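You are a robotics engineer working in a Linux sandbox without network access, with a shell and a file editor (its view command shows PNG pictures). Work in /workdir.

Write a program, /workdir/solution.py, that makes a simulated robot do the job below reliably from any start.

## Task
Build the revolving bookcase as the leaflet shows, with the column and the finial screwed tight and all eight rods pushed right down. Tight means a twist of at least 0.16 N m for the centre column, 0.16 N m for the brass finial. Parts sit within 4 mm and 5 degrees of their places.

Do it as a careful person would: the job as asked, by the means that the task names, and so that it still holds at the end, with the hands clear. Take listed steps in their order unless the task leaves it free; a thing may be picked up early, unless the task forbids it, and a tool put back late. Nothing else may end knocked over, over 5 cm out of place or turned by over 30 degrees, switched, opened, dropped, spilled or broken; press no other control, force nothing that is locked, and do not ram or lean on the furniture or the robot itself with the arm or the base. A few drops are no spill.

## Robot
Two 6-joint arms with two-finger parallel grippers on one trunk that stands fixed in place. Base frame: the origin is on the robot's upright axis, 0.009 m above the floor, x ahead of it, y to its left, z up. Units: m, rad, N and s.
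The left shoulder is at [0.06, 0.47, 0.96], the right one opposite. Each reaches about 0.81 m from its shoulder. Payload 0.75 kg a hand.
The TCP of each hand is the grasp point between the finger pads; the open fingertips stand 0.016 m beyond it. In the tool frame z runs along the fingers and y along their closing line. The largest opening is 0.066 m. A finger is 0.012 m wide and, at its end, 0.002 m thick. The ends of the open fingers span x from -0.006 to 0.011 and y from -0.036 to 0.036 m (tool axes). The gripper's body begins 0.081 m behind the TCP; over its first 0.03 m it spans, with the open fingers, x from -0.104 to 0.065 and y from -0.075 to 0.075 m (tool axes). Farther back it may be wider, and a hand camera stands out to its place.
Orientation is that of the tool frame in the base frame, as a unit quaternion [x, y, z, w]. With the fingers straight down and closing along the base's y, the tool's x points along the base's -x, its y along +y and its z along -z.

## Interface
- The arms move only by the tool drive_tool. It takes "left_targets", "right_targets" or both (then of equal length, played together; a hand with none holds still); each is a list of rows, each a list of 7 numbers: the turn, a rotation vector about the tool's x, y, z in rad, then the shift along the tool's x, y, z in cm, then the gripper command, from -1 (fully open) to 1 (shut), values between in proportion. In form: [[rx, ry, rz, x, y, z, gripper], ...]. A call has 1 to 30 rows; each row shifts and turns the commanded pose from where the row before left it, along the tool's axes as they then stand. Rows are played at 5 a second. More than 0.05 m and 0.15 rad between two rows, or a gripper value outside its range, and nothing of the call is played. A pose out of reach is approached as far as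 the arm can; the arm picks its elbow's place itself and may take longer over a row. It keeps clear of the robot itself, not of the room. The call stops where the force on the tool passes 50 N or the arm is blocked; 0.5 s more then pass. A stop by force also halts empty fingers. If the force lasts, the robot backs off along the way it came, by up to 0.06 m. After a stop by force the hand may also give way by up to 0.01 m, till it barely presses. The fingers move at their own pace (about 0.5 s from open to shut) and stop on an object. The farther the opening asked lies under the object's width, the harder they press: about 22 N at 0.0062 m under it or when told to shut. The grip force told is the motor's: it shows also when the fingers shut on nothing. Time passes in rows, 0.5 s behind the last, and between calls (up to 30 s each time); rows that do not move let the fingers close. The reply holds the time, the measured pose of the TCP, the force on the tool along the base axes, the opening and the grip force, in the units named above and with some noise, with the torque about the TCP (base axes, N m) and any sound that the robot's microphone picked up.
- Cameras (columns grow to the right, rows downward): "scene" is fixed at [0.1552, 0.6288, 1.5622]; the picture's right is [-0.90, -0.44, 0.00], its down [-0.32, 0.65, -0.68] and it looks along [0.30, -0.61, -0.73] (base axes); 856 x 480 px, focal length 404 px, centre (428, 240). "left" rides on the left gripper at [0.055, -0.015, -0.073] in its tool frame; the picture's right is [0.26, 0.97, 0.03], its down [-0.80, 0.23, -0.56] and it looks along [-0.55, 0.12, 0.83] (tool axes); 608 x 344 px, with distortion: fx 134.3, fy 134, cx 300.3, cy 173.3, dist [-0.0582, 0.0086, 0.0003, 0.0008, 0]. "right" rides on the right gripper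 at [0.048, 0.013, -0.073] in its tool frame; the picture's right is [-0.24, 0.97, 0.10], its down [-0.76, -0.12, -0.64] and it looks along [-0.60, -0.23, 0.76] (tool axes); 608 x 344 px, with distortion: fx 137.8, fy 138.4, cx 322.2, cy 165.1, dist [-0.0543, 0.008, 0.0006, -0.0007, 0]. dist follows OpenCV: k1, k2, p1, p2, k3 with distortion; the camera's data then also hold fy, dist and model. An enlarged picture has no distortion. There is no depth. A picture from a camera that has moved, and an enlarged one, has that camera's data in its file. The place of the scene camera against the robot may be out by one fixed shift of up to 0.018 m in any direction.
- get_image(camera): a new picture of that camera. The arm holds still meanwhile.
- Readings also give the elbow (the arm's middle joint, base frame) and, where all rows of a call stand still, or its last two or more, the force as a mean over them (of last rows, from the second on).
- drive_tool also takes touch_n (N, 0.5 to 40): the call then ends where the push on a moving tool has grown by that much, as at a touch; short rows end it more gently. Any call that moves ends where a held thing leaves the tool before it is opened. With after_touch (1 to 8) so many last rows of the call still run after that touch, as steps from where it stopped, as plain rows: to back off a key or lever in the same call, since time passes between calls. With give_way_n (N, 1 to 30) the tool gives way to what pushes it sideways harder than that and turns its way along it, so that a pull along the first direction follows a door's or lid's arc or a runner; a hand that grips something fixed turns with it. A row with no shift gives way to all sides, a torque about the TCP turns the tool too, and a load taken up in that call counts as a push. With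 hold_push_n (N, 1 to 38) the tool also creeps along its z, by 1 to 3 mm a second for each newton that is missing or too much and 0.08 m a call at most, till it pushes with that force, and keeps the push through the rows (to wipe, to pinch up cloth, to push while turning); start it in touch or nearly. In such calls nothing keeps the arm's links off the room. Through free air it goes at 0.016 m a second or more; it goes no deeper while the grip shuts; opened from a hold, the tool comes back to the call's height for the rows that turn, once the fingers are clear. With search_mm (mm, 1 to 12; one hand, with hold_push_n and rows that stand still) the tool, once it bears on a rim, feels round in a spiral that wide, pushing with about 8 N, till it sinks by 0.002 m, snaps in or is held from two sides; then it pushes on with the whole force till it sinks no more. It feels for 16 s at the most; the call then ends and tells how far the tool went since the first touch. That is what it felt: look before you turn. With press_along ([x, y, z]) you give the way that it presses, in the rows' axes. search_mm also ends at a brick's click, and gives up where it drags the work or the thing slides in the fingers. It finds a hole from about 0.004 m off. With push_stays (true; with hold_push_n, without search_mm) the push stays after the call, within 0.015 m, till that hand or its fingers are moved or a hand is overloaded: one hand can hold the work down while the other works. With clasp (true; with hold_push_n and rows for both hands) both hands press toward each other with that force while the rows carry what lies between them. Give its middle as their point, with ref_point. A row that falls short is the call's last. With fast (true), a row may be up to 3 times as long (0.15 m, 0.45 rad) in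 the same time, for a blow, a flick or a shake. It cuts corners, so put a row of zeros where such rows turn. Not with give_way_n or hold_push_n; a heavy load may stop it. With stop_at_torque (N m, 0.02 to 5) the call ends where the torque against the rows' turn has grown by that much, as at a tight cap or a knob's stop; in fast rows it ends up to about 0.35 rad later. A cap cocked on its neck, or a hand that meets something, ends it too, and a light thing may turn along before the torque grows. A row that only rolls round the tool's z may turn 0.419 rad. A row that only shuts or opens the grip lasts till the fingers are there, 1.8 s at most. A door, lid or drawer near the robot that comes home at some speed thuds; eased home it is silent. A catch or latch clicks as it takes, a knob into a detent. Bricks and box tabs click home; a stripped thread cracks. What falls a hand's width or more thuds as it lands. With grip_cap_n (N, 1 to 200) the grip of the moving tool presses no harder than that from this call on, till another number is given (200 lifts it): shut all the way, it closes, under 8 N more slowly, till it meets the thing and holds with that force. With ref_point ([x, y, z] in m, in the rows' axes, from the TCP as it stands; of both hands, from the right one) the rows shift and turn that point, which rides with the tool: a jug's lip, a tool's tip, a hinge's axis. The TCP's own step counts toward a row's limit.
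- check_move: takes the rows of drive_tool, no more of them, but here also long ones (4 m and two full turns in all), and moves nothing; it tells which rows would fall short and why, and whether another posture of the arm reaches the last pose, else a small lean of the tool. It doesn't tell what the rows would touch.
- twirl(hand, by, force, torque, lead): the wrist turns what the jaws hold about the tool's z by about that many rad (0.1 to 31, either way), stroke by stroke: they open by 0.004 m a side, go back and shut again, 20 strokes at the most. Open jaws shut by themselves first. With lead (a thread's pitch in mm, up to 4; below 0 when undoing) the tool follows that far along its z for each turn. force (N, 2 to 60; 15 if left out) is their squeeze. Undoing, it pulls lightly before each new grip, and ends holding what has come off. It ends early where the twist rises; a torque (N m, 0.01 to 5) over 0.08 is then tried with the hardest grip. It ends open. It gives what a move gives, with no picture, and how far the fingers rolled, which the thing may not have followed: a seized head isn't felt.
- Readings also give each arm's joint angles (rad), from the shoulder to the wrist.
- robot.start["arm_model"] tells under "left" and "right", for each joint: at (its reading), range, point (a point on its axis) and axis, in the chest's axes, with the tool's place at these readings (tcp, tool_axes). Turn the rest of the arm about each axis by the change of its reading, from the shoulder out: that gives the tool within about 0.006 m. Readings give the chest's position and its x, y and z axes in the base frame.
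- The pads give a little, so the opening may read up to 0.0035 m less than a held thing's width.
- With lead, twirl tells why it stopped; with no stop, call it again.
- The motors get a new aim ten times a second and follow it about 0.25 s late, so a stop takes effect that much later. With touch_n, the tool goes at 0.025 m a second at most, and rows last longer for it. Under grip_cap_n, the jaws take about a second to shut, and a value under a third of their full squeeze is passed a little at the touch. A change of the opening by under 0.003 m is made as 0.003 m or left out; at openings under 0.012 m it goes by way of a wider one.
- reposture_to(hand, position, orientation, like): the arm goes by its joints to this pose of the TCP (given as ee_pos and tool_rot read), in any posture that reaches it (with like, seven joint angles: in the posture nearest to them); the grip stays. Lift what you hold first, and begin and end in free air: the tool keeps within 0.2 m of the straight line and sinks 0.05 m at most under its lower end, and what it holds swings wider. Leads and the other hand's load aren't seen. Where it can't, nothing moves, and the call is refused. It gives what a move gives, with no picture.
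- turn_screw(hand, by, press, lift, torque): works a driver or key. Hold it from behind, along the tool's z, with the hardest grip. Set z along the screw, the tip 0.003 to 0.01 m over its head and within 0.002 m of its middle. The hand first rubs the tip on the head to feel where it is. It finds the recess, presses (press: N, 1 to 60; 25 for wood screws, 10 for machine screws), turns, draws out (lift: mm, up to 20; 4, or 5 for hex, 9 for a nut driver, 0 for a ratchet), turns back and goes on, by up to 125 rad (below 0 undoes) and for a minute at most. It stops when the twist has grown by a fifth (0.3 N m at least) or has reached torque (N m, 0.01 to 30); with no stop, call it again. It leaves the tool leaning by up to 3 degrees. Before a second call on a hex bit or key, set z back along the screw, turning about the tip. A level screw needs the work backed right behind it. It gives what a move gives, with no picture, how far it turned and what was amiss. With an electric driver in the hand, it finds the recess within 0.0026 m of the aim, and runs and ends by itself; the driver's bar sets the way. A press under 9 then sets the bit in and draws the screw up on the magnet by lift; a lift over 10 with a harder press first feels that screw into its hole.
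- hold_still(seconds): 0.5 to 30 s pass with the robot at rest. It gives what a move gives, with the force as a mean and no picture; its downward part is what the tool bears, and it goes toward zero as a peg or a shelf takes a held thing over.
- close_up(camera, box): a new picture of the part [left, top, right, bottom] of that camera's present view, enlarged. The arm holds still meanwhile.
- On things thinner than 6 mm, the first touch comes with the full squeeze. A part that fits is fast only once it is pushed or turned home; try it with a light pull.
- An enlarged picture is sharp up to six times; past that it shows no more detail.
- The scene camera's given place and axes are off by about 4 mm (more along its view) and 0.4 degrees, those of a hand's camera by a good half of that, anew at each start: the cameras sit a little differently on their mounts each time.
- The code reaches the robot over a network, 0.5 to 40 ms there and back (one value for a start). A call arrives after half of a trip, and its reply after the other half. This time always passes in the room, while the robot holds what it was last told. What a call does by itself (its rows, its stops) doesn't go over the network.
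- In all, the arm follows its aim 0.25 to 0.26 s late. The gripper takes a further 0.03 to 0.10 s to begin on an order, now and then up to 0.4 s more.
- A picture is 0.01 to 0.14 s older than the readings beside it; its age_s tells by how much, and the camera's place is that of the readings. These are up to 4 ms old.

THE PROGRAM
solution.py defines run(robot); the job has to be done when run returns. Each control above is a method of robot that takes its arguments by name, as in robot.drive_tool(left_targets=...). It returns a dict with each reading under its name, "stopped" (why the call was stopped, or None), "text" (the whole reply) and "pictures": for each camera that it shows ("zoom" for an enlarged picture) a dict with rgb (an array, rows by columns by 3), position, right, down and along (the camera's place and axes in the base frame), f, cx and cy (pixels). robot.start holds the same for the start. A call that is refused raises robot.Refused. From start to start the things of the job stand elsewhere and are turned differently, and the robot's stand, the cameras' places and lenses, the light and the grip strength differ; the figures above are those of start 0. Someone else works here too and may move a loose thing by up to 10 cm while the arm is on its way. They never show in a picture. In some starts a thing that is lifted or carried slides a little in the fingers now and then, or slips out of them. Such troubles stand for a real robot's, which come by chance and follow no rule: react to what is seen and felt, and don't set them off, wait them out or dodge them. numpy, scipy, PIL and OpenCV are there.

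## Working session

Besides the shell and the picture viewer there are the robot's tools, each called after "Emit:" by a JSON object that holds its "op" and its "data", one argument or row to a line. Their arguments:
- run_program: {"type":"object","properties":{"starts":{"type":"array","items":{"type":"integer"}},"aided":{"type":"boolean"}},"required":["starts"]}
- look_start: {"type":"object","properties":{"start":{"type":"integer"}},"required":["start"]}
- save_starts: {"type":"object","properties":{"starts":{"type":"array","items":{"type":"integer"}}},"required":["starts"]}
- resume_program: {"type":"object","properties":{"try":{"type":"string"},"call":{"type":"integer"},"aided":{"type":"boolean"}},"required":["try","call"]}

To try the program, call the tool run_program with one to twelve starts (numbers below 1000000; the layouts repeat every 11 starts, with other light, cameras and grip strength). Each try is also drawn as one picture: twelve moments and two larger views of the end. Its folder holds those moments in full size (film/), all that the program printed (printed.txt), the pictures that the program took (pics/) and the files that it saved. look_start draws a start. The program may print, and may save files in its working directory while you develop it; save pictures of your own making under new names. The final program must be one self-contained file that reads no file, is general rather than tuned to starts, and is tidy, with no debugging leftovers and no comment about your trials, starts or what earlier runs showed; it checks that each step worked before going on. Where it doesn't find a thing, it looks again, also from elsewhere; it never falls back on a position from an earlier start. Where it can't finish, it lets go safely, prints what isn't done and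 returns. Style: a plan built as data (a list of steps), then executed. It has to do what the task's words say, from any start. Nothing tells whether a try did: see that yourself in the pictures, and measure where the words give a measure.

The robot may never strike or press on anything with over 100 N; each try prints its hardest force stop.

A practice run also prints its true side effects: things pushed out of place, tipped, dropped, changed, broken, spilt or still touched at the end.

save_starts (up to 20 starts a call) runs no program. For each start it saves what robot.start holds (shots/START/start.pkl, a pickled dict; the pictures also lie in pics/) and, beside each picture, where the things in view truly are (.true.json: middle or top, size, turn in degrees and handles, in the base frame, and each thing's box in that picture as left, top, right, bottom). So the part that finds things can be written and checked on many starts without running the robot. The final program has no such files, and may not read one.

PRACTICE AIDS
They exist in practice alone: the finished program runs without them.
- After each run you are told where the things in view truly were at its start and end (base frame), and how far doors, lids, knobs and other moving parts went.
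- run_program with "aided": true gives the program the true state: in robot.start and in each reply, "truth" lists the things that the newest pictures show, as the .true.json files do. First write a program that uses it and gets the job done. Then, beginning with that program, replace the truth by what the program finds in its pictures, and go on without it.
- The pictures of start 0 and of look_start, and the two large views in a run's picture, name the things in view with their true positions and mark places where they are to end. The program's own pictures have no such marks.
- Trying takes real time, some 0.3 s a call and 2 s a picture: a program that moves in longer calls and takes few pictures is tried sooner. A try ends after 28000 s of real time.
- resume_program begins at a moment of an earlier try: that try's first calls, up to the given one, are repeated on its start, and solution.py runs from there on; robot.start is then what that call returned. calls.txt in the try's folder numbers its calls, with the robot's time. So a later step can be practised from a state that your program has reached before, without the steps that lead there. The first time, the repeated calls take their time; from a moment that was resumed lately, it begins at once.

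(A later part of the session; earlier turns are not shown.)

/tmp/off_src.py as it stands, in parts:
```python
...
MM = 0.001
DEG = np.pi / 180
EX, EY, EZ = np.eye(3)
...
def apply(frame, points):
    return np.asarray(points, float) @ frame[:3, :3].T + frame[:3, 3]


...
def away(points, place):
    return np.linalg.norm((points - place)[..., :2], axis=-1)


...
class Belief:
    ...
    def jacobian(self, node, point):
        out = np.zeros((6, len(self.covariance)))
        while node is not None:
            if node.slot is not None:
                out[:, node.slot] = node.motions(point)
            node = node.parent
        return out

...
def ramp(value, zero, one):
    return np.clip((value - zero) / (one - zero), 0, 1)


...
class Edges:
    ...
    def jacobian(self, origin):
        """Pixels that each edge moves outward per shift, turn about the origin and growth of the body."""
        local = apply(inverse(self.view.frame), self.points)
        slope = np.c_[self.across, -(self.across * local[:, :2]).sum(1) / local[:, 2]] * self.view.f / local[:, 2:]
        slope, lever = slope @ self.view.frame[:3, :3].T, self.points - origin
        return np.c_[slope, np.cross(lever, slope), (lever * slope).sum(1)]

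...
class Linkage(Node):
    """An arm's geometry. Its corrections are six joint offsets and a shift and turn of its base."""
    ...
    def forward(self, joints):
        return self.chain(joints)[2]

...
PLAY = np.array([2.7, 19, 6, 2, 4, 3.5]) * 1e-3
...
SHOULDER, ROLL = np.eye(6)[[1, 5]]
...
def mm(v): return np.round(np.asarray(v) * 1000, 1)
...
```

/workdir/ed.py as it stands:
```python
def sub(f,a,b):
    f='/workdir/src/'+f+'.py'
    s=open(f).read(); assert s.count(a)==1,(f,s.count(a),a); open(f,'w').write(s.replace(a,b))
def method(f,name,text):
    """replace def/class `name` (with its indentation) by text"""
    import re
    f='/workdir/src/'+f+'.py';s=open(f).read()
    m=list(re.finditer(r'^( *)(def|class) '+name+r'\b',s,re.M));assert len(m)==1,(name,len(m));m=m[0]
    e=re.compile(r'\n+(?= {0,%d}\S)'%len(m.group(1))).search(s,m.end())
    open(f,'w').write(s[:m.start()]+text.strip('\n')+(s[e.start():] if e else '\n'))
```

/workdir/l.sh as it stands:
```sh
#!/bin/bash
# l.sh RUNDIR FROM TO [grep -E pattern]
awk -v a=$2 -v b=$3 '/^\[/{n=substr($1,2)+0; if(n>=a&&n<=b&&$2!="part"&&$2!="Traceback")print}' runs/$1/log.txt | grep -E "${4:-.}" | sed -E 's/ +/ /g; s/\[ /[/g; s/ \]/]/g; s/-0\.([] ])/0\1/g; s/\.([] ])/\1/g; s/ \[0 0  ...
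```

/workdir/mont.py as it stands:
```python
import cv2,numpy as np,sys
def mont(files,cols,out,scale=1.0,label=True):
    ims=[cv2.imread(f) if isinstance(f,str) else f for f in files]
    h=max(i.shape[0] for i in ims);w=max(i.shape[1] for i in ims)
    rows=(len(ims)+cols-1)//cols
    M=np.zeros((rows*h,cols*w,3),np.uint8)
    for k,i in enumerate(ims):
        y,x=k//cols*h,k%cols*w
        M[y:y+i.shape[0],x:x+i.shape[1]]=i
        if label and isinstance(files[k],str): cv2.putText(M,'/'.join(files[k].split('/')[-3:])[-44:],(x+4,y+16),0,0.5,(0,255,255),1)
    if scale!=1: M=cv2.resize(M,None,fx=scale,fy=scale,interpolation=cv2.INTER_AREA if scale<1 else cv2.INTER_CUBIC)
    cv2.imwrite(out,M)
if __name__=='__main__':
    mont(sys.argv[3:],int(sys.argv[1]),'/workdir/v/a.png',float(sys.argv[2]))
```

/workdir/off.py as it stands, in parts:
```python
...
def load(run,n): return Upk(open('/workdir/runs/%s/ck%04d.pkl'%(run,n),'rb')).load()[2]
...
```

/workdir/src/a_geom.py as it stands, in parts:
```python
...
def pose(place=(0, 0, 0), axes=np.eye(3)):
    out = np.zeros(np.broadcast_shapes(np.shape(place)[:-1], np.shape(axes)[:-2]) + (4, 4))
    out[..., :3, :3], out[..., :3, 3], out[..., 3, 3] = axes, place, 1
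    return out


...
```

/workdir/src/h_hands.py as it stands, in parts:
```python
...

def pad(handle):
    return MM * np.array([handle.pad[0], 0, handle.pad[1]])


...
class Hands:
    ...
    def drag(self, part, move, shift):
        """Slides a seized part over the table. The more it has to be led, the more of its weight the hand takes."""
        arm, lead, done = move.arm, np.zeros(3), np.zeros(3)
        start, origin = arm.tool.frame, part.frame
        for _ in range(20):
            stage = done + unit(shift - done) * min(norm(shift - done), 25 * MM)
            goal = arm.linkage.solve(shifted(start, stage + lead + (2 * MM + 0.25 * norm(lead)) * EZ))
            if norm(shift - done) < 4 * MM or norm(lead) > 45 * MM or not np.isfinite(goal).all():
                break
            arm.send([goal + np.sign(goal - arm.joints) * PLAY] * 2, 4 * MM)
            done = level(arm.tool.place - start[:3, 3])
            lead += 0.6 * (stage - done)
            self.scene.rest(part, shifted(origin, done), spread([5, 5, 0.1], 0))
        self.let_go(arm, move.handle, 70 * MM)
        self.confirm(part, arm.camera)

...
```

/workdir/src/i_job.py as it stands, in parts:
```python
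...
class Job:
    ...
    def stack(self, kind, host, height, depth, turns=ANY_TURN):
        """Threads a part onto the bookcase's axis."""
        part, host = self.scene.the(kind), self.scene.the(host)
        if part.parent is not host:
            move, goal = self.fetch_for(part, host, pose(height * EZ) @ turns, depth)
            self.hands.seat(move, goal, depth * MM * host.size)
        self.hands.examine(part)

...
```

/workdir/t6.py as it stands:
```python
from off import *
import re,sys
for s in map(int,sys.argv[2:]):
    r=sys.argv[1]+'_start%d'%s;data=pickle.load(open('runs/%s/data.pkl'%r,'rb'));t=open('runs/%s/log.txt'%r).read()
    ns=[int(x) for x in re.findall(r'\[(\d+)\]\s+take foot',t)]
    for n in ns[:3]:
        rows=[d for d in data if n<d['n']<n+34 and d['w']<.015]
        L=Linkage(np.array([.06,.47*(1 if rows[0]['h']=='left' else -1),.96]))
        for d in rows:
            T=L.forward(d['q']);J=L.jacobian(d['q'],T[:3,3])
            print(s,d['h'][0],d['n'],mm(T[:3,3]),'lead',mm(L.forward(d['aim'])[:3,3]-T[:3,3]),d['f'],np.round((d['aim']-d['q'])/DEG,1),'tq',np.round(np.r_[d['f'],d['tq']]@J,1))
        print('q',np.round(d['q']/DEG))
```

Emit:
{"op": "run_program", "data": {
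  "starts": [198,208]
}}

```text
start 198: the program ran to its end; ended at 490 s after 263 calls; force stops 0; side effects: none; picture: runs/034_start198/film.png
truly, at the start (base frame, m): bookcase foot middle [0.53, -0.109, 0.774], turned 161.0 degrees; bearing ring middle [0.274, -0.015, 0.735], turned -139.0 degrees; grooved shelf middle [0.351, 0.274, 0.75], turned -85.0 degrees; partition middle [0.539, 0.309, 0.815], turned -80.0 degrees; partition middle [0.585, 0.318, 0.815], turned -80.0 degrees; partition middle [0.563, 0.175, 0.815], turned -80.0 degrees; partition middle [0.609, 0.183, 0.815], turned -80.0 degrees; top board middle [0.333, -0.352, 0.744], turned -92.0 degrees; gallery rod middle [0.514, -0.269, 0.828], turned -77.0 degrees; gallery rod middle [0.558, -0.259, 0.828], turned -77.0 degrees; gallery rod middle [0.525, -0.316, 0.828], turned -77.0 degrees; gallery rod middle [0.569, -0.306, 0.828], turned -77.0 degrees; gallery rod middle [0.537, -0.364, 0.828], turned -77.0 degrees; gallery rod middle [0.58, -0.354, 0.828], turned -77.0 degrees; gallery rod middle [0.548, -0.412, 0.828], turned -77.0 degrees; gallery rod middle [0.591, -0.401, 0.828], turned -77.0 degrees
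truly, at the end (base frame, m): bookcase foot middle [0.343, 0.023, 0.774], turned 161.0 degrees; bearing ring middle [0.272, -0.081, 0.735], turned -137.0 degrees; grooved shelf middle [0.351, 0.274, 0.75], turned -85.0 degrees; partition middle [0.539, 0.309, 0.815], turned -80.0 degrees; partition middle [0.585, 0.318, 0.815], turned -80.0 degrees; partition middle [0.563, 0.175, 0.815], turned -80.0 degrees; partition middle [0.609, 0.183, 0.815], turned -80.0 degrees; top board middle [0.333, -0.352, 0.744], turned -92.0 degrees; gallery rod middle [0.514, -0.269, 0.828], turned -77.0 degrees; gallery rod middle [0.558, -0.259, 0.828], turned -77.0 degrees; gallery rod middle [0.525, -0.316, 0.828], turned -77.0 degrees; gallery rod middle [0.569, -0.306, 0.828], turned -77.0 degrees; gallery rod middle [0.537, -0.364, 0.828], turned -77.0 degrees; gallery rod middle [0.58, -0.354, 0.828], turned -77.0 degrees; gallery rod middle [0.548, -0.412, 0.828], turned -77.0 degrees; gallery rod middle [0.591, -0.401, 0.828], turned -77.0 degrees
The bookcase is built.

start 208: the program ran to its end; ended at 434 s after 229 calls; force stops 0; side effects: none; picture: runs/034_start208/film.png
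truly, at the start (base frame, m): bookcase foot middle [0.534, -0.046, 0.774], turned 46.0 degrees; bearing ring middle [0.254, 0.04, 0.735], turned 62.0 degrees; grooved shelf middle [0.373, 0.274, 0.75], turned -76.0 degrees; partition middle [0.563, 0.374, 0.816], turned -93.0 degrees; partition middle [0.61, 0.372, 0.816], turned -93.0 degrees; partition middle [0.556, 0.236, 0.816], turned -93.0 degrees; partition middle [0.604, 0.233, 0.816], turned -93.0 degrees; top board middle [0.366, -0.375, 0.744], turned -101.0 degrees; gallery rod middle [0.539, -0.246, 0.83], turned -85.0 degrees; gallery rod middle [0.585, -0.243, 0.83], turned -85.0 degrees; gallery rod middle [0.543, -0.296, 0.83], turned -85.0 degrees; gallery rod middle [0.589, -0.292, 0.83], turned -85.0 degrees; gallery rod middle [0.547, -0.345, 0.83], turned -85.0 degrees; gallery rod middle [0.593, -0.342, 0.83], turned -85.0 degrees; gallery rod middle [0.552, -0.395, 0.83], turned -85.0 degrees; gallery rod middle [0.597, -0.391, 0.83], turned -85.0 degrees
truly, at the end (base frame, m): bookcase foot middle [0.345, 0.042, 0.774], turned 47.0 degrees; bearing ring middle [0.274, -0.072, 0.735], turned 76.0 degrees; grooved shelf middle [0.373, 0.274, 0.75], turned -76.0 degrees; partition middle [0.563, 0.374, 0.816], turned -93.0 degrees; partition middle [0.61, 0.372, 0.816], turned -93.0 degrees; partition middle [0.556, 0.236, 0.816], turned -93.0 degrees; partition middle [0.604, 0.233, 0.816], turned -93.0 degrees; top board middle [0.366, -0.375, 0.744], turned -101.0 degrees; gallery rod middle [0.539, -0.246, 0.83], turned -85.0 degrees; gallery rod middle [0.585, -0.243, 0.83], turned -85.0 degrees; gallery rod middle [0.543, -0.296, 0.83], turned -85.0 degrees; gallery rod middle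 [0.589, -0.292, 0.83], turned -85.0 degrees; gallery rod middle [0.547, -0.345, 0.83], turned -85.0 degrees; gallery rod middle [0.593, -0.342, 0.83], turned -85.0 degrees; gallery rod middle [0.552, -0.395, 0.83], turned -85.0 degrees; gallery rod middle [0.597, -0.391, 0.83], turned -85.0 degrees
The bookcase is built.
```

```bash
cd /workdir && timeout 200 python3 t6.py 034 198 208 | cut -c1-170 | awk '!s[$0]++' | head -60; for s in 199 214 203 208; do echo == $s; ./l.sh 033_start$s 0 9999 'SETB|DROP' | head -12; done
```

```text
198 r 231 [ 531.  -109.   788.4] lead [ 2.6  4.6 11.4] [-1.29 -1.6  -1.81] [ 0.2 -0.9 -0.3 -0.1 -0.1  0. ] tq [-0.3  1.4  1.2 -0.2  0.4 -0. ]
198 r 232 [ 528.4 -110.5  788.7] lead [-16.7  18.4  11. ] [19.7  4.7  0.5] [ 2.2 -1.4  0.5  0.7  0.9  0.4] tq [-4.8 -3.4 -5.8 -1.  -3.7 -0. ]
198 r 233 [ 518.8 -110.4  788.7] lead [-22.   26.3  14.3] [20.8 -0.6  0.3] [ 3.  -1.9  0.9  1.3  0.3  0.3] tq [-7.7 -2.9 -5.  -2.  -3.2 -0. ]
198 r 234 [ 506.6 -104.9  788.6] lead [-24.1  31.2  17.3] [18.3 -4.2  0.2] [ 3.4 -2.1  0.9  1.9 -0.2  0.4] tq [-8.5 -2.  -3.6 -2.3 -2.3  0. ]
198 r 235 [487.8 -90.6 788.7] lead [-21.9  28.6  19. ] [14.1 -5.6  0.8] [ 3.1 -2.1  0.5  1.8 -0.   0.2] tq [-7.6 -1.6 -2.4 -2.1 -1.4 -0.1]
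198 r 236 [469.  -74.4 788.8] lead [-22.4  27.5  19.1] [13.3 -5.4 -0.2] [ 2.9 -2.1  0.5  2.2 -0.2 -0.3] tq [-7.5 -0.8 -1.8 -2.  -1.2  0. ]
198 r 237 [453.4 -59.5 790.1] lead [-26.1  28.5  17.8] [13.5 -7.  -0.2] [ 3.3 -2.1  0.8  2.  -0.5  0.2] tq [-8.2 -0.6 -1.3 -2.3 -0.9 -0. ]
198 r 238 [431.3 -40.5 789.7] lead [-22.3  24.6  18.7] [11.9 -3.9 -0.2] [ 2.8 -2.   0.3  1.8 -0.2  0.3] tq [-6.5 -0.6 -1.4 -1.8 -0.9 -0. ]
198 r 239 [410.5 -23.2 791.9] lead [-21.2  25.7  19.4] [ 7.5 -9.  -5.7] [ 2.6 -1.7 -0.4  2.1 -0.3 -0. ] tq [-6.4  3.6  2.5 -1.9  0.6 -0.1]
198 r 240 [384.5   0.2 796.2] lead [-15.   19.3  15.1] [  1.2 -10.8 -10.6] [ 1.8 -1.4 -0.1  1.8 -1.  -0.2] tq [-4.   7.4  5.8 -1.2  1.9 -0.1]
198 r 241 [382.4   3.8 796.2] lead [-39.7  27.4  -8.3] [  3.9 -22.7   5.8] [ 4.   1.2 -0.5  2.7 -0.9  0.1] tq [-9.1 -0.5  3.5 -2.6  3.2 -0. ]
198 r 242 [359.7  21.  796.9] lead [-28.2  24.1  16.2] [  9.4 -10.7  -6.2] [ 2.9 -1.6  0.1  2.3 -0.9  0.1] tq [-7.7  4.3  3.3 -2.2  1.1 -0.1]
198 r 243 [359.2  21.8 796.9] lead [-46.1  27.2  11.8] [16.2 -6.5 -0.1] [ 4.4 -1.7  1.1  3.  -0.9  0.2] tq [-9.8 -0.2 -0.7 -2.9 -0.3 -0.1]
198 r 244 [359.4  21.5 796.5] lead [-0.2  0.3  0.4] [ 0.8  1.1 -6. ] [-0.   0.  -0.1  0.2  0.1 -0.1] tq [ 0.   3.2  1.4  0.2 -0.1 -0. ]
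q [59. 49. 63. -1. 58.  5.]
198 r 255 [358.7  19.5 788.9] lead [-1.3 -2.3 -9.8] [-4.48 -7.16  2.33] [ 0.   1.  -0.1 -0.1  0.   0.4] tq [ 0.   0.1  1.9 -0.1  1.5 -0. ]
198 r 256 [358.5  19.5 788.9] lead [-14.7   9.5  11.2] [ 8.8  2.  -0.6] [ 1.6 -1.5  0.7  0.6 -0.1  0.7] tq [-3.6 -0.6 -1.7 -0.9 -1.1 -0.1]
198 r 257 [358.3  19.4 789. ] lead [-24.8  12.8  13.3] [14.3  2.1 -5. ] [ 2.4 -1.7  0.7  1.3  0.8  0.7] tq [-6.3  1.2 -1.6 -1.7 -1.8 -0.1]
198 r 258 [355.3  19.1 789.2] lead [-30.6  17.3  15.5] [15.8  0.3 -4.6] [ 3.  -1.8  0.5  1.7  0.8  0.7] tq [-7.6  1.1 -1.4 -2.1 -1.6  0. ]
198 r 259 [343.3  22.9 790.5] lead [-23.8  21.2  20.1] [ 8.7 -9.1 -6.9] [ 2.6 -1.9 -0.2  1.7 -0.3  0.2] tq [-6.8  4.4  3.1 -2.   0.8 -0. ]
198 r 260 [343.5  22.9 790.3] lead [-0.2  0.   0.2] [-1.  -3.4 -7.4] [ 0.1 -0.1  0.1 -0.2 -0.1  0.2] tq [-0.5  4.7  3.2  0.   0.8  0. ]
q [60. 49. 66.  1. 57.  4.]
208 r 211 [532.5 -47.4 784.4] lead [ -3.7  -0.3 -11. ] [-3.27 -3.91  1.02] [ 0.2  0.9  0.3  0.1 -0.3 -0.2] tq [-0.6  0.   0.9 -0.1  0.7  0.1]
208 r 212 [525.7 -49.8 784.5] lead [-15.2  15.2  11.9] [18.2  5.3 -3.5] [ 1.9 -1.4  0.4  0.2  0.8  0.2] tq [-5.1 -0.7 -3.7 -1.  -3.   0. ]
208 r 213 [513.9 -50.8 784.5] lead [-19.6  21.9  14.8] [17.6  2.2 -4.6] [ 2.6 -1.6  0.4  0.6  0.5  0.2] tq [-6.3  0.4 -2.8 -1.3 -2.5 -0. ]
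208 r 214 [498.3 -46.9 784.3] lead [-22.3  25.3  17.3] [16.3 -2.5 -4.5] [ 2.9 -2.   0.7  1.3 -0.  -0.2] tq [-8.   1.1 -1.6 -1.8 -1.7  0.1]
208 r 215 [478.4 -37.4 784.3] lead [-21.7  24.8  18.6] [13.5 -4.2 -3.7] [ 2.8 -2.   0.5  1.4 -0.2 -0.3] tq [-7.6  1.2 -0.7 -1.7 -1.   0. ]
208 r 216 [458.  -25.5 784.3] lead [-22.3  24.1  19. ] [13.  -3.6 -6.2] [ 2.8 -2.   0.3  1.3  0.1 -0.4] tq [-7.2  2.7  0.1 -1.6 -0.8  0. ]
208 r 217 [436.  -11.5 784.2] lead [-21.6  22.2  19.2] [ 9.6 -5.5 -2.1] [ 2.6 -2.1  0.5  1.5 -0.2 -0.6] tq [-6.6  0.9  0.1 -1.4 -0.3  0.1]
208 r 218 [415.    1.8 784.4] lead [-22.6  21.6  18.6] [ 8.6 -6.6  0.4] [ 2.6 -2.   0.4  1.5 -0.3 -0.5] tq [-6.5 -0.3 -0.1 -1.4 -0.1  0.1]
208 r 219 [394.5  14.  784.6] lead [-23.9  21.5  18.3] [13.2 -0.4 -0.7] [ 2.7 -1.8  0.1  1.7 -0.1 -0.6] tq [-6.5 -0.7 -2.1 -1.2 -1.2  0.1]
208 r 220 [371.2  26.1 784.1] lead [-22.4  20.7  18.8] [11.3 -0.9  0.2] [ 2.5 -1.6 -0.5  1.8  0.3 -0.9] tq [-5.9 -1.  -1.8 -1.2 -0.9  0.1]
208 r 221 [344.8  40.8 784.4] lead [-17.8  19.2  21.8] [ 7.3 -3.9 -3.6] [ 2.  -1.7 -0.8  1.8  0.2 -0.7] tq [-4.8  2.3  1.4 -0.8  0.5  0.1]
208 r 222 [344.8  40.9 784.4] lead [-16.1  18.8  21.4] [ 7.9 -3.8 -4.2] [ 1.8 -1.9 -0.3  1.9 -0.6 -1.4] tq [-5.1  2.5  1.4 -1.   0.4  0.1]
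208 r 223 [344.7  40.7 784.3] lead [-16.2  13.5  16.9] [10.   0.7 -0.2] [ 1.6 -1.5 -0.4  1.7  0.7 -1. ] tq [-5.  -0.7 -1.7 -1.1 -0.8  0.1]
208 r 224 [344.7  40.7 784.3] lead [-13.4  13.7  19.7] [ 8.2  0.4 -0.1] [ 1.5 -1.7 -0.5  1.5  0.7 -0.9] tq [-4.1 -0.7 -1.4 -0.7 -0.8  0.1]
208 r 225 [344.4  39.9 784.4] lead [-13.3   9.1  15. ] [11.8  9.3  0. ] [ 1.2 -1.5 -0.2  1.7  1.2 -1.2] tq [-3.4 -2.3 -4.5 -0.6 -2.4  0.1]
208 r 226 [344.6  40.1 784.3] lead [-0.2 -0.2  0.1] [-1.5 -0.8  4.5] [-0.   0.  -0.1  0.2  0.3 -0.3] tq [ 0.6 -2.3 -0.9  0.3  0.1  0.1]
q [62. 47. 74. -3. 41. -0.]
== 199
[834] SETBACK stopped in row 6 (right hand): the arm was blocked; the commanded pose is now the measured one send <- follow <- _f <- glide <- settle <- bring <- seat <- s
[848] SETBACK stopped in row 7 (right hand): the arm was blocked; the commanded pose is now the measured one send <- follow <- _f <- glide <- settle <- bring <- seat <- s
[855] SETBACK stopped in row 6 (right hand): the arm was blocked; the commanded pose is now the measured one send <- follow <- _f <- travel <- bring <- seat <- stack <- s
[1092] SETBACK a pose is out of reach follow <- _f <- glide <- settle <- lower <- seat <- stack <- stack_board <- act
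[1907] DROP rod [389.9 -138.1 1029.5]
[1909] SETBACK test drop _f <- travel <- bring <- thread_rod <- insert_rod <- act
== 214
[625] SETBACK the partition is not as it was in the fingers sight <- take <- fetch <- fetch_for <- slot_partition <- act
[764] SETBACK the partition is not as it was in the fingers sight <- take <- fetch <- fetch_for <- slot_partition <- act
[831] SETBACK the partition is not where it was confirm <- seize <- take <- fetch <- fetch_for <- slot_partition <- act
[848] SETBACK the partition is not where it was confirm <- seize <- take <- fetch <- fetch_for <- slot_partition <- act
[860] SETBACK the partition is not where it was confirm <- seize <- take <- fetch <- fetch_for <- slot_partition <- act
[1687] DROP rod [480.9 -323.7 1019.5]
[1689] SETBACK test drop _f <- travel <- bring <- thread_rod <- insert_rod <- act
== 203
[813] SETBACK the partition is not where it was confirm <- seize <- take <- fetch <- fetch_for <- slot_partition <- act
[1678] DROP rod [308.1 -170.7 1019]
[1680] SETBACK test drop _f <- travel <- bring <- thread_rod <- insert_rod <- act
== 208
[154] SETBACK nothing bears the column here set_down <- make_room <- act
[1801] DROP rod [467.2 -289.6 1010]
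[1803] SETBACK test drop _f <- travel <- bring <- thread_rod <- insert_rod <- act
```

```bash
cd /workdir && python3 - <<'E'
from ed import *
sub('h_hands','np.sign(goal - arm.joints) * PLAY] * 2, 4 * MM)','np.sign(goal - arm.joints - SHOULDER) * PLAY] * 2, 4 * MM)')
E
./l.sh 033_start199 805 880 | grep -v 'part ' | cut -c1-160 | head -90
```

```text
[806] travel right [408.6 -281.4 816] miss [-2.9 -1.6 -.3] q [37 25 107 -22 54 113] cpu .0
[807] obs right top .72 (.72 n173 s1.4) (.72 n172 s1.2)
[808] glide right [408.7 -281.4 801] miss [2.6 3 6.5] [.5 -.4 .2] F [.7 1 1.4] w 64.4 
[809] glide right [408.7 -281.4 801] miss [.7 2.1 2.6] [.5 -.6 .2] F [-.2 -.5 -1.7] w 64.4 
[810] obs right top .61 (.61 n176 s.8) (.65 n173 s.5)
[811] glide right [408.7 -281.4 770] miss [1.8 1.4 1.8] [.1 -.5 .3] F [-.3 -.5 1.4] w 64.4 
[812] obs right top .54 (.54 n154 s1.7) (.53 n154 s1.7)
[813] obs scene top .82 (.82 n154 s1.1) [.1 0 0]
[814] trim 1 off [-.4 -.2 0]
[815] jaws right 38.6 moved [.9 .5 -.4] F [-3 -1.5 1.9]
[816] glide right [409.3 -281.1 815.6] miss [2.2 1 6] [.5 -.6 .1] F [-.3 -.2 -8] w 38.6 
[817] obs right top .68 (.68 n133 s.8) (.66 n132 s.7) [0 .4 .1] [-.4 -.4 0]
[818] obs scene top .81 (.81 n156 s.8) [.1 -.3 -.1] [0 -.1 -.1]
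[819] obs left top .90 (.90 n109 s2.0) [.1 .1 -.1] [0 .1 .2]
[822] travel right [349.7 45.7 1048] miss [4 -.7 8.6] q [60 40 35 3 88 -3] cpu .1
[823] obs right column hidden (.00 n0 s.0)
[824] obs scene column hidden (.00 n0 s.0)
[825] obs left column hidden (.10 n20 s.1) (.54 n19 s.2)
[827] obs scene shelf .60 (.60 n262 s.9) (.59 n256 s1.0) [-.4 .1 0]
[827] obs left shelf .86 (.86 n92 s1.8) [.4 .3 0] [0 0 -.1]
[828] obs right top .75 (.75 n131 s1.1) [-.2 -.3 .3] [-.1 0 .1]
[829] obs scene top .87 (.87 n441 s2.6) [.5 .1 .1] [-.1 .1 -.1]
[830] obs left top .93 (.93 n344 s2.0) [.2 .2 -.3] [0 0 -.1]
[831] glide right [349.6 45.9 1039.7] miss [-2.3 -1.4 19.3] [1.4 -.6 0] F [6 10.1 -3.3] w 38.6 
[832] glide right [349.6 45.9 1039.7] miss [-.8 .2 15.8] [1.6 -.9 0] F [2.9 5.3 -7.3] w 38.6 
[833] glide right [349.6 45.9 1039.7] miss [-.2 -2 13.5] [1 -.7 .1] F [2.8 4.9 -7.5] w 38.6 
[834] ! drive_tool {} ['stops so far: 1', 'stopped in row 6 (right hand): the arm was blocked; the commanded pose is now the measured one']
[834] SETBACK stopped in row 6 (right hand): the arm was blocked; the commanded pose is now the measured one send <- follow <- _f <- glide <- settle <- bring <-
[836] obs scene shelf .54 (.54 n251 s.9) (.53 n251 s1.0)
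[836] obs right shelf hidden (.00 n0 s.0)
[836] obs scene shelf .54 (.54 n251 s.9) (.54 n250 s.9)
[836] obs right shelf hidden (.00 n0 s.0)
[836] obs scene shelf .52 (.52 n253 s2.1) (.53 n253 s1.5)
[836] obs right shelf hidden (.00 n0 s.0)
[836] obs scene shelf .51 (.51 n257 s2.1) (.52 n257 s1.5)
[836] obs right shelf hidden (.00 n0 s.0)
[836] obs scene shelf .50 (.50 n258 s3.9) (.38 n252 s2.8)
[836] obs right shelf hidden (.00 n0 s.0)
[836] obs scene shelf .16 (.16 n246 s3.5) (.49 n265 s2.8)
[836] obs right shelf hidden (.00 n0 s.0)
[836] obs scene shelf .02 (.02 n269 s.8) (.09 n292 s3.0)
[836] obs right shelf hidden (.00 n0 s.0)
[836] obs scene shelf .12 (.12 n242 s2.2) (.10 n298 s2.9)
[836] obs right shelf hidden (.00 n0 s.0)
[836] obs scene shelf .02 (.02 n280 s2.0) (.11 n304 s2.4)
[836] obs right shelf hidden (.00 n0 s.0)
[836] obs scene shelf .02 (.02 n269 s4.3) (.11 n295 s2.2)
[836] obs right shelf hidden (.00 n0 s.0)
[837] ! drive_tool {} ['stops so far: 1']
[838] ! drive_tool {} ['stops so far: 1']
[838] glide right [350.5 45.6 1032.1] miss [.5 .3 9.8] [.9 -.7 .1] F [-4.4 -7.1 -8.3] w 38.6 
[840] obs scene shelf .54 (.55 n258 s.9) (.54 n258 s1.0)
[840] obs left shelf .86 (.86 n93 s.5) [.6 .3 0] [0 0 -.3]
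[840] STEP 13 top board on the pin t 1392 cpu 58
[841] ! drive_tool {} ['stops so far: 1']
[841] travel right [350.1 46.2 1047.7] miss [-2.7 -3.5 25.5] q [59 42 35 4 87 -2] cpu .0
[842] obs right column hidden (.00 n0 s.0)
[843] obs scene column hidden (.00 n0 s.0)
[844] obs left column .79 (.47 n15 s.5) (.79 n16 s.6) [-.4 -6.3 -.2]
[845] obs right top .79 (.79 n133 s1.1) [-.1 -.2 .1] [.1 0 .1]
[846] obs scene top .83 (.83 n428 s2.0) [.2 .1 .1] [-.1 0 -.1]
[847] obs left top .96 (.96 n353 s1.6) [.2 .2 -.2] [0 0 -.1]
[848] ! drive_tool {} ['stops so far: 2', 'stopped in row 7 (right hand): the arm was blocked; the commanded pose is now the measured one']
[848] SETBACK stopped in row 7 (right hand): the arm was blocked; the commanded pose is now the measured one send <- follow <- _f <- glide <- settle <- bring <-
[850] obs scene shelf .57 (.57 n230 s1.6) (.54 n228 s1.7) [-.4 5.8 -.1] [0 0 .3]
[850] obs right shelf hidden (.00 n0 s.0)
[851] ! drive_tool {} ['stops so far: 2']
[852] ! drive_tool {} ['stops so far: 2']
[852] glide right [351.4 46.6 1008.5] miss [.1 .3 15.6] [1.5 -.9 .2] F [-3.8 -5.3 -11.7] w 38.6 
[854] obs scene shelf .56 (.56 n256 s.8) (.55 n259 s1.0) [-.1 0 0]
[854] obs left shelf .85 (.85 n92 s1.4) [.2 .1 0] [0 0 -.1]
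[854] STEP 13 top board on the pin t 1399 cpu 59
[855] ! drive_tool {} ['stops so far: 3', 'stopped in row 6 (right hand): the arm was blocked; the commanded pose is now the measured one']
[855] SETBACK stopped in row 6 (right hand): the arm was blocked; the commanded pose is now the measured one send <- follow <- _f <- travel <- bring <- seat <- 
[857] obs scene shelf .05 (.05 n173 s1.9) (.04 n179 s1.7)
[857] obs right shelf hidden (.00 n0 s.0)
[857] obs scene shelf .04 (.04 n180 s2.0) (.44 n276 s3.0)
[857] obs right shelf hidden (.00 n0 s.0)
[857] obs scene shelf .05 (.05 n231 s1.2) (.49 n278 s3.1)
[857] obs right shelf hidden (.00 n0 s.0)
[857] obs scene shelf .03 (.03 n179 s1.3) (.09 n176 s1.4)
[857] obs right shelf hidden (.00 n0 s.0)
[857] obs scene shelf .05 (.05 n228 s.6) (.49 n276 s3.5)
[857] obs right shelf hidden (.00 n0 s.0)
[857] obs scene shelf .03 (.03 n173 s.5) (.09 n204 s2.2)
[857] obs right shelf hidden (.00 n0 s.0)
[857] obs scene shelf .03 (.03 n225 s.9) (.12 n175 s2.1)
[857] obs right shelf hidden (.00 n0 s.0)
[857] obs scene shelf .02 (.02 n206 s1.4) (.14 n263 s3.0)
[857] obs right shelf hidden (.00 n0 s.0)
```

```bash
cd /workdir && cat > q.py <<'E'
from off import *
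import sys
r,a,b=sys.argv[1],int(sys.argv[2]),int(sys.argv[3])
for d in pickle.load(open('runs/%s/data.pkl'%r,'rb')):
    if a<=d['n']<=b:
        L=Linkage(np.array([.06,.47*(1 if d['h']=='left' else -1),.96]));T=L.forward(d['q']);J=L.jacobian(d['q'],T[:3,3])
        print(d['h'][0],d['n'],np.round(mm(T[:3,3])),'q',np.round(d['q']/DEG,1),'lead',np.round((d['aim']-d['q'])/DEG,1),'tq',np.round(np.r_[d['f'],d['tq']]@J,1)[:5])
E
timeout 100 python3 q.py 033_start199 816 900 | sed -E 's/ +/ /g'; grep -n '^83[1-4]\b' runs/033_start199/calls.txt | cut -c1-900; for d in runs/033_start*; do grep -A60 'STEP 13' $d/log.txt | grep 'travel' | grep -E ' 10[0-9][0-9]' | head -1 | sed -E 's/ +/ /g'; done
```

```text
r 816 [ 403. -289. 809.] q [ 36.5 25.5 107.9 -21.3 53.8 113. ] lead [-0.1 -2. -0.3 0.2 0.2 -0.5] tq [ 0. 3.1 1.7 0.4 -0.3]
r 822 [ 346. 42. 1040.] q [59.8 39.9 34.9 2.8 88.2 -2.6] lead [-0.5 0.6 -0.8 1. -0.1 -0.1] tq [0.2 4.4 3.9 0. 2. ]
r 831 [ 353. 43. 1021.] q [59.1 39.8 38.9 3.6 84.2 -2.6] lead [-0.1 -2.8 -0. 0.3 0.3 0.1] tq [-0.1 2.7 -0.3 -0.1 -2. ]
r 832 [ 351. 42. 1024.] q [59.1 39.7 38.3 3.8 85.2 -2.5] lead [ 0.2 -2.7 -0.1 0.1 -0.2 0.3] tq [ 0. 4.6 1.7 -0.1 -0.8]
r 833 [ 350. 43. 1027.] q [59.2 39.6 38.2 3.8 84.9 -2.3] lead [ 0.1 -2.6 0.7 -0. -0.3 0. ] tq [ 0. 4.8 1.9 -0. -0.7]
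r 837 [ 351. 40. 1018.] q [59.1 39.7 39.5 3.7 84.7 -2.5] lead [ 0. -0. -0. -0.1 0.1 0.1] tq [ 0.1 2.7 1.6 -0. 0.2]
r 838 [ 351. 41. 1023.] q [59.1 41.9 34.1 3.8 89. -2.4] lead [ 0. 0.3 -0.6 -0.1 0.2 -0.1] tq [ 0.2 4.3 3.8 -0. 2. ]
r 841 [ 353. 45. 1023.] q [59.1 41.7 34.9 3.8 86.9 -2. ] lead [ 0.2 -3.6 0.3 -0.2 0.1 -0.1] tq [-0.4 1.4 -0.9 -0.1 -2. ]
r 851 [352. 41. 994.] q [58.9 41.5 40.3 4. 84.2 -2.8] lead [-0. -0.1 0.2 0. -0.2 0.1] tq [-0. 3.9 1.6 -0.1 -0.5]
r 852 [352. 42. 994.] q [58.9 44.3 35.1 4. 88.4 -2.7] lead [ 0. -0.5 -0.1 0. -0.1 0. ] tq [ 0.4 6.4 4.6 -0.1 1.5]
r 858 [339. 12. 983.] q [58.6 37.4 49.1 3.6 85.5 -2.7] lead [ 0. 0.1 -0.2 -0. 0.2 0.1] tq [-0.3 2.2 4.3 -0.2 3.1]
r 859 [339. 13. 983.] q [58.6 39.4 45.4 3.7 88.7 -2.6] lead [ 0. -0.5 -0.3 -0. 0.2 -0.1] tq [-0.4 4.9 5.5 -0.4 3.1]
r 862 [ 337. 12. 1045.] q [59.3 27.7 55.6 2.5 77.5 1.9] lead [-0.2 1.3 -0.5 -0.3 1.2 0.2] tq [-0. 2.2 1.3 -0. 0.2]
r 869 [ 339. 9. 1040.] q [ 58.5 42.4 28.7 3.5 102. 0.9] lead [ 0. -0.6 2.8 -0.4 -1.6 -0.1] tq [ 0.2 4.1 3.4 -0.1 1.7]
r 870 [ 339. 8. 1024.] q [58.7 40.4 35.6 2.9 97.4 1.3] lead [ 0.1 -1.8 0.3 0. 0.1 -0. ] tq [-0.2 2.4 -0.2 -0.1 -1.8]
r 871 [ 337. 6. 1030.] q [58.7 39.5 36.2 3. 97.5 0.8] lead [-0.2 -0.9 -1. 0.1 0.4 -0. ] tq [ 0.1 3.4 1.3 -0. -0.6]
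r 878 [ 338. 6. 1029.] q [58.7 39.6 36.1 2.9 97.7 0.8] lead [ 0.1 1.5 -0.1 0. -0. 0. ] tq [ 0.1 3.6 2.8 -0. 1. ]
r 879 [ 338. 6. 1028.] q [58.7 39.6 36.4 2.8 97.3 1.2] lead [-0. 2.1 -0.4 0.1 0.3 -0.4] tq [-0.1 3.3 2.4 -0. 0.7]
r 880 [ 339. 8. 1024.] q [58.7 40.5 35.5 2.8 97.5 1.4] lead [-0. 1.5 0.7 -0. -0.1 -0.2] tq [ 0.2 -2.3 -1.6 0.2 -0.4]
r 881 [ 340. 8. 1024.] q [58.6 40.4 35.6 2.9 97.3 1.3] lead [ 0.1 0.1 -0.1 -0.2 0.2 0.1] tq [-0. 2.9 1. -0.1 -0.6]
r 885 [ 338. 7. 1027.] q [58.7 39.5 36.7 2.9 96.9 1.1] lead [ 0. -1.4 0.5 0.2 -0.1 -0.3] tq [-0.1 2.3 -0.2 -0. -1.7]
r 892 [ 336. 2. 1030.] q [58.6 38.2 38.5 2.9 96.8 1.2] lead [-0.1 -0.9 0. 0. 0.1 -0.1] tq [-0.2 2.2 -0.2 -0.1 -1.6]
r 893 [ 336. 2. 1027.] q [58.6 38.1 39.2 2.9 96.3 1.2] lead [ 0. 1.8 -0.6 -0.1 0.5 -0. ] tq [ 0.1 2.5 1.1 0. -0.4]
r 894 [ 336. 2. 1026.] q [58.6 38.2 39.2 3. 96.3 1.2] lead [ 0. 1.8 -0.2 -0.1 0.1 -0. ] tq [ 0.1 4. 3.4 -0. 1.5]
r 895 [ 336. 2. 1024.] q [58.6 38.3 39.4 3.1 96.2 1.2] lead [ 0. 2.2 -0.4 -0.1 0.2 -0. ] tq [ 0. 2.2 2.3 -0. 1.3]
r 896 [ 336. 3. 1024.] q [58.5 38.2 39.7 3.3 95.8 1.3] lead [ 0.1 2.5 -0.4 -0.1 0.4 -0.1] tq [ 0.1 1.7 1.9 -0. 1.1]
r 897 [ 337. 4. 1024.] q [58.5 38.2 39.6 3.3 95.5 1.3] lead [ 0. 2.7 -0.1 -0.1 0.4 -0. ] tq [-0.2 -0.4 0.5 -0. 0.8]
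r 898 [ 338. 5. 1024.] q [58.4 38.3 39.5 3.5 95.2 1.3] lead [ 0.1 2.9 -0. -0.2 0.4 -0.1] tq [-0.1 -4.6 -2.1 0. 0.4]
r 899 [ 338. 5. 1024.] q [58.4 38. 40. 3.5 94.7 1.2] lead [-0. 0.3 -0.5 0. 0.5 0.1] tq [ 0.1 0.2 -1.1 0.1 -1.3]
831:831 1381.8 s drive_tool
832:832 1383.7 s drive_tool
833:833 1385.9 s drive_tool
834:834 1387.6 s drive_tool
[822] travel right [ 349.7 45.7 1048. ] miss [ 4. -0.7 8.6] q [60. 40. 35. 3. 88. -3.] cpu 0.1
[857] travel right [ 338.5 30.5 1024.4] miss [-0.6 -1.7 22.2] q [60. 32. 56. 1. 74. -8.] cpu 0.1
[842] travel right [ 331.9 27.5 1020.2] miss [-0.6 -1.8 19.2] q [61. 31. 58. 1. 71. -2.] cpu 0.1
[912] travel right [ 335.2 32.3 1028.6] miss [ 3.2 -3.2 13.5] q [62. 34. 49. 0. 78. -8.] cpu 0.1
[902] travel right [ 331.4 33. 1036.4] miss [-3.4 -0.8 19.6] q [63. 33. 51. -6. 76. -1.] cpu 0.1
[809] travel right [ 334.1 35.3 1030.2] miss [ 2.2 -1.5 9. ] q [61. 32. 53. 3. 77. -9.] cpu 0.1
[889] travel right [ 346.2 37.1 1046.3] miss [-1.4 -0.4 14.9] q [ 66. 22. 74. -24. 49. 36.] cpu 7.2
[747] travel right [ 341.4 39.8 1037.1] miss [-1.2 -1.2 16.8] q [63. 37. 44. -4. 80. 3.] cpu 0.1
[1091] travel right [ 343.1 33.1 1026. ] miss [ 0.3 -0.6 18.1] q [ 61. 35. 50. 1. 76. -10.] cpu 0.1
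[950] travel right [ 340.8 36. 1029.1] miss [-1. -1.4 19.8] q [ 59. 36. 48. 4. 80. -23.] cpu 0.1
[960] travel right [ 336.2 34. 1035.9] miss [-1.6 -2.3 21. ] q [63. 37. 46. -4. 79. -7.] cpu 0.1
```

```bash
cd /workdir && cat > t7.py <<'E'
from off import *
import glob
for f in sorted(glob.glob('runs/03[013]_start*/data.pkl')):
    D=pickle.load(open(f,'rb'));out=[]
    for k in ('shelf','top'):
        R=[]
        for a,d in zip(D,D[1:]):
            if d['load']==k and a['h']==d['h']:
                s=np.array([.06,.47*(1 if d['h']=='left' else -1),.96]);L=Linkage(s);T=L.forward(d['q']);J=L.jacobian(d['q'],T[:3,3])
                R.append((away(T[:3,3],s),away(apply(T,-.2*EZ),s),(d['aim']-d['q'])[1]/DEG,(d['q']-a['q'])[1]/DEG,(np.r_[d['f'],d['tq']]@J)[1]))
        if R:
            R=np.array(R);R=R[R[:,0]>R[:,0].max()-.02];i=R[:,2].argmin()
            out.append('%s %s r %.3f w %.3f minlead %.1f moved %.1f tq %.1f | up %.1f'%(k,d['h'][0],*R[i],R[1:,3].min() if len(R)>1 else 0))
    print(f[5:17],*out)
E
timeout 200 python3 t7.py
```

```text
030_start104 shelf r r 0.406 w 0.398 minlead -1.8 moved -5.6 tq 3.2 | up -0.3
030_start109
031_start104 shelf l r 0.407 w 0.398 minlead -1.9 moved -5.4 tq 3.1 | up -0.3
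031_start109
033_start198
033_start199 shelf r r 0.523 w 0.531 minlead -1.6 moved 0.0 tq 3.4 | up -1.1 top r r 0.592 w 0.536 minlead -3.6 moved -0.3 tq 1.4 | up -0.3
033_start200 shelf r r 0.532 w 0.530 minlead 0.0 moved -0.0 tq -1.0 | up -0.1 top r r 0.572 w 0.510 minlead -3.3 moved 15.1 tq 2.3 | up -1.7
033_start201 shelf r r 0.530 w 0.527 minlead -0.0 moved 0.0 tq 0.4 | up -0.0 top r r 0.575 w 0.506 minlead -3.1 moved 15.0 tq 1.4 | up -1.8
033_start202 shelf r r 0.526 w 0.500 minlead -1.8 moved -2.0 tq 2.1 | up -4.6 top r r 0.579 w 0.516 minlead -2.5 moved 19.1 tq 1.4 | up -3.2
033_start203 shelf l r 0.536 w 0.527 minlead -1.3 moved -0.3 tq 1.5 | up -0.3 top l r 0.578 w 0.514 minlead -3.2 moved 18.4 tq 1.7 | up -2.0
033_start204 shelf r r 0.521 w 0.560 minlead -1.5 moved -0.1 tq 0.7 | up -0.3 top r r 0.570 w 0.507 minlead -2.1 moved 16.9 tq 0.9 | up -3.1
033_start205 shelf r r 0.516 w 0.526 minlead -1.2 moved -0.0 tq 2.8 | up -0.1 top r r 0.579 w 0.461 minlead -2.1 moved -1.3 tq 3.0 | up -1.3
033_start206 shelf l r 0.521 w 0.525 minlead -1.6 moved 0.0 tq 4.3 | up -0.1 top l r 0.591 w 0.524 minlead -3.0 moved 23.8 tq 1.5 | up -3.5
033_start207 shelf r r 0.518 w 0.528 minlead -1.5 moved -0.1 tq 3.2 | up -0.1 top r r 0.583 w 0.519 minlead -2.8 moved 19.3 tq 1.7 | up -2.1
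033_start208 shelf l r 0.527 w 0.524 minlead -1.2 moved 0.0 tq 1.0 | up -0.0 top l r 0.580 w 0.524 minlead -3.3 moved 17.9 tq 2.7 | up -2.7
033_start214 shelf r r 0.528 w 0.519 minlead -1.3 moved -0.0 tq 1.5 | up -0.1 top r r 0.588 w 0.525 minlead -3.4 moved 22.0 tq 1.3 | up -2.5
```

```bash
cd /workdir && python3 - <<'E'
from ed import *
sub('h_hands','''def pad(handle):''','''def leverage(arm, tools):
    """A cost for tool poses so far out that the shoulder can hardly raise a board there."""
    return 3 * ramp(away(tools[:, :3, 3] - 0.13 * tools[:, :3, 2], arm.shoulder), 0.48, 0.56) ** 2


def pad(handle):''')
sub('i_job','pose(height * EZ) @ turns, depth)','pose(height * EZ) @ turns, depth, manner=leverage)')
E
cat fk.sh; cat fake.py; cat off.py; grep -n "def ramp" -A4 src/a_geom.py
```

```text
#!/bin/bash
cd /workdir; (timeout 550 python3 fake.py ck/s{0,1,2,3,4}/ck0000.pkl & timeout 550 python3 fake.py ck/s{5,7,8,9,10}/ck0000.pkl; wait)
"""fake.py CK... : plays the plan from a checkpoint on an ideal robot without pictures (planner test)"""
import sys,glob,os
src=''.join(open(f).read() for f in sorted(glob.glob('/workdir/src/*.py')))+open('/workdir/z_dev.py').read()
open('/tmp/fake_src.py','w').write(src)
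exec(compile(src,'/tmp/fake_src.py','exec'),globals())
PLAY[:]=1e-6; STRICT=0
class Fake:
    class Refused(Exception): pass
    def __init__(s,job): s.job=job;s.F={a.name:a.nominal.forward(a.joints) for a in job.scene.arms};s.w={'left':.066,'right':.066};s.t=0
    def drive_tool(s,**k):
        for h in s.F:
            for r in k.get(h+'_targets',[]):
                s.F[h]=s.F[h]@pose(np.array(r[3:6])/100,turn(r[:3]));s.w[h]=(1-r[6])*.033 or D.width;s.t+=.2
        s.t+=.5;o=dict(stopped=None,text='',time=s.t)
        for h,F in s.F.items(): o.update({h+'_ee_pos':F[:3,3],h+'_tool_rot':Rotation.from_matrix(F[:3,:3]).as_quat(),h+'_gripper_width':s.w[h],h+'_ft_force':[0,0,0],h+'_wrist_torque':[0,0,0]})
        return o
D.width=0
wrapm(Hands,'pinch',lambda s,part,arm,handle,spot:setattr(D,'width',2*(0.1-cast_rays(spot-0.1*arm.tool.frame[:3,1],arm.tool.frame[None,:3,1],[part])[0][0])))
def blind():
    Scene.view=lambda *a,**k:None
    Scene.observe=lambda *a,**k:0.9
if os.path.exists('/workdir/fake_extra.py'): exec(open('/workdir/fake_extra.py').read())
if __name__=='__main__':
  blind()
  for ck in sys.argv[1:]:
    first,D.calls,job=Upk(open('/workdir/'+ck,'rb')).load()
    d='/tmp/fake/'+ck.split('/')[-2];os.makedirs(d,exist_ok=True);os.chdir(d);D.log=open('log.txt','w')
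    upgrade(job);first+=ck.startswith('ck/')
    for a in job.scene.arms: a.aim=a.joints
    D.robot=Fake(job);t=time.process_time()
    try:
        for i,s in list(enumerate(PLAN))[first:]: traced(i,s).action(job,*s.arguments)
        print(ck,'ok',D.calls,'cpu %.0f'%(time.process_time()-t),mm(job.site))
    except (Exception, Abort) as e:
        print(ck,i,s.title,repr(e),job.site is not None and mm(job.site));log(traceback.format_exc())
        if not isinstance(e,Abort): print(traceback.format_exc()[-900:]);break
    state(job)
"""offline helpers: src + z_dev loaded, checkpoints and saved pictures"""
import sys,glob,os,json
src=''.join(open(f).read() for f in sorted(glob.glob('/workdir/src/*.py')))+open('/workdir/z_dev.py').read()
open('/tmp/off_src.py','w').write(src)
exec(compile(src,'/tmp/off_src.py','exec'),globals())
from mont import mont
np.set_printoptions(precision=2)
D.log=open('/tmp/off_log.txt','w')
def load(run,n): return Upk(open('/workdir/runs/%s/ck%04d.pkl'%(run,n),'rb')).load()[2]
def zooms(run): return sorted(glob.glob('/workdir/runs/%s/pics/*zoom.png'%run),key=lambda f:int(os.path.basename(f).split('_')[0]))
def pic(f):
    p=json.load(open(f[:-3]+'json'));p['rgb']=cv2.imread(f)[:,:,::-1];return p
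def draw(view,bodies,others=(),k=1,spacing=5):
    im=cv2.resize(np.clip(view.rgb,0,255).astype(np.uint8)[:,:,::-1],None,fx=k,fy=k,interpolation=cv2.INTER_CUBIC).copy()
    for b in bodies:
        e=Edges(view,b,[o for o in list(bodies)+list(others) if o is not b],spacing)
        if not len(e): continue
        e.scan(4);off,sc=e.match(1.5)
        for p,o,s in zip(e.pixels,off,sc):
            g=(abs(o)<1.5)*ramp(s,.1,.35)
            cv2.circle(im,tuple(int(x) for x in np.round(((p+0.5)*k-0.5)*16)),16,(0,int(255*g),int(255*(1-g))),-1,cv2.LINE_AA,4)
    return im
class Cam:
    def __init__(s,o): s.gains,s.frame,s.name,s.place=o['gains'],o['frame'],o['cam'],o['frame'][:3,3]
def observations(run):
    out=[];f=open('/workdir/runs/%s/obs.pkl'%run,'rb');Z=zooms(run)
    while True:
        try: out.append(Upk(f).load())
        except EOFError: break
    fs=[json.load(open(z[:-3]+'json'))['f'] for z in Z]
    for k0 in range(len(Z)):
        if all(o['k']+k0<len(Z) and abs(fs[o['k']+k0]-o['f'])<.2 for o in out[:20]): break
    else: raise Exception('no match %d %d'%(len(Z),out[-1]['k']))
    out=[o for o in out if o['k']+k0<len(Z)]
    for o in out: o['file']=Z[o['k']+k0];o['run']=run
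    return out
def view_of(o): return View(pic(o['file']),Cam(o))
def screens_of(o): return [Body(k,F.astype(float),s) for k,F,s in o['screens']]
```

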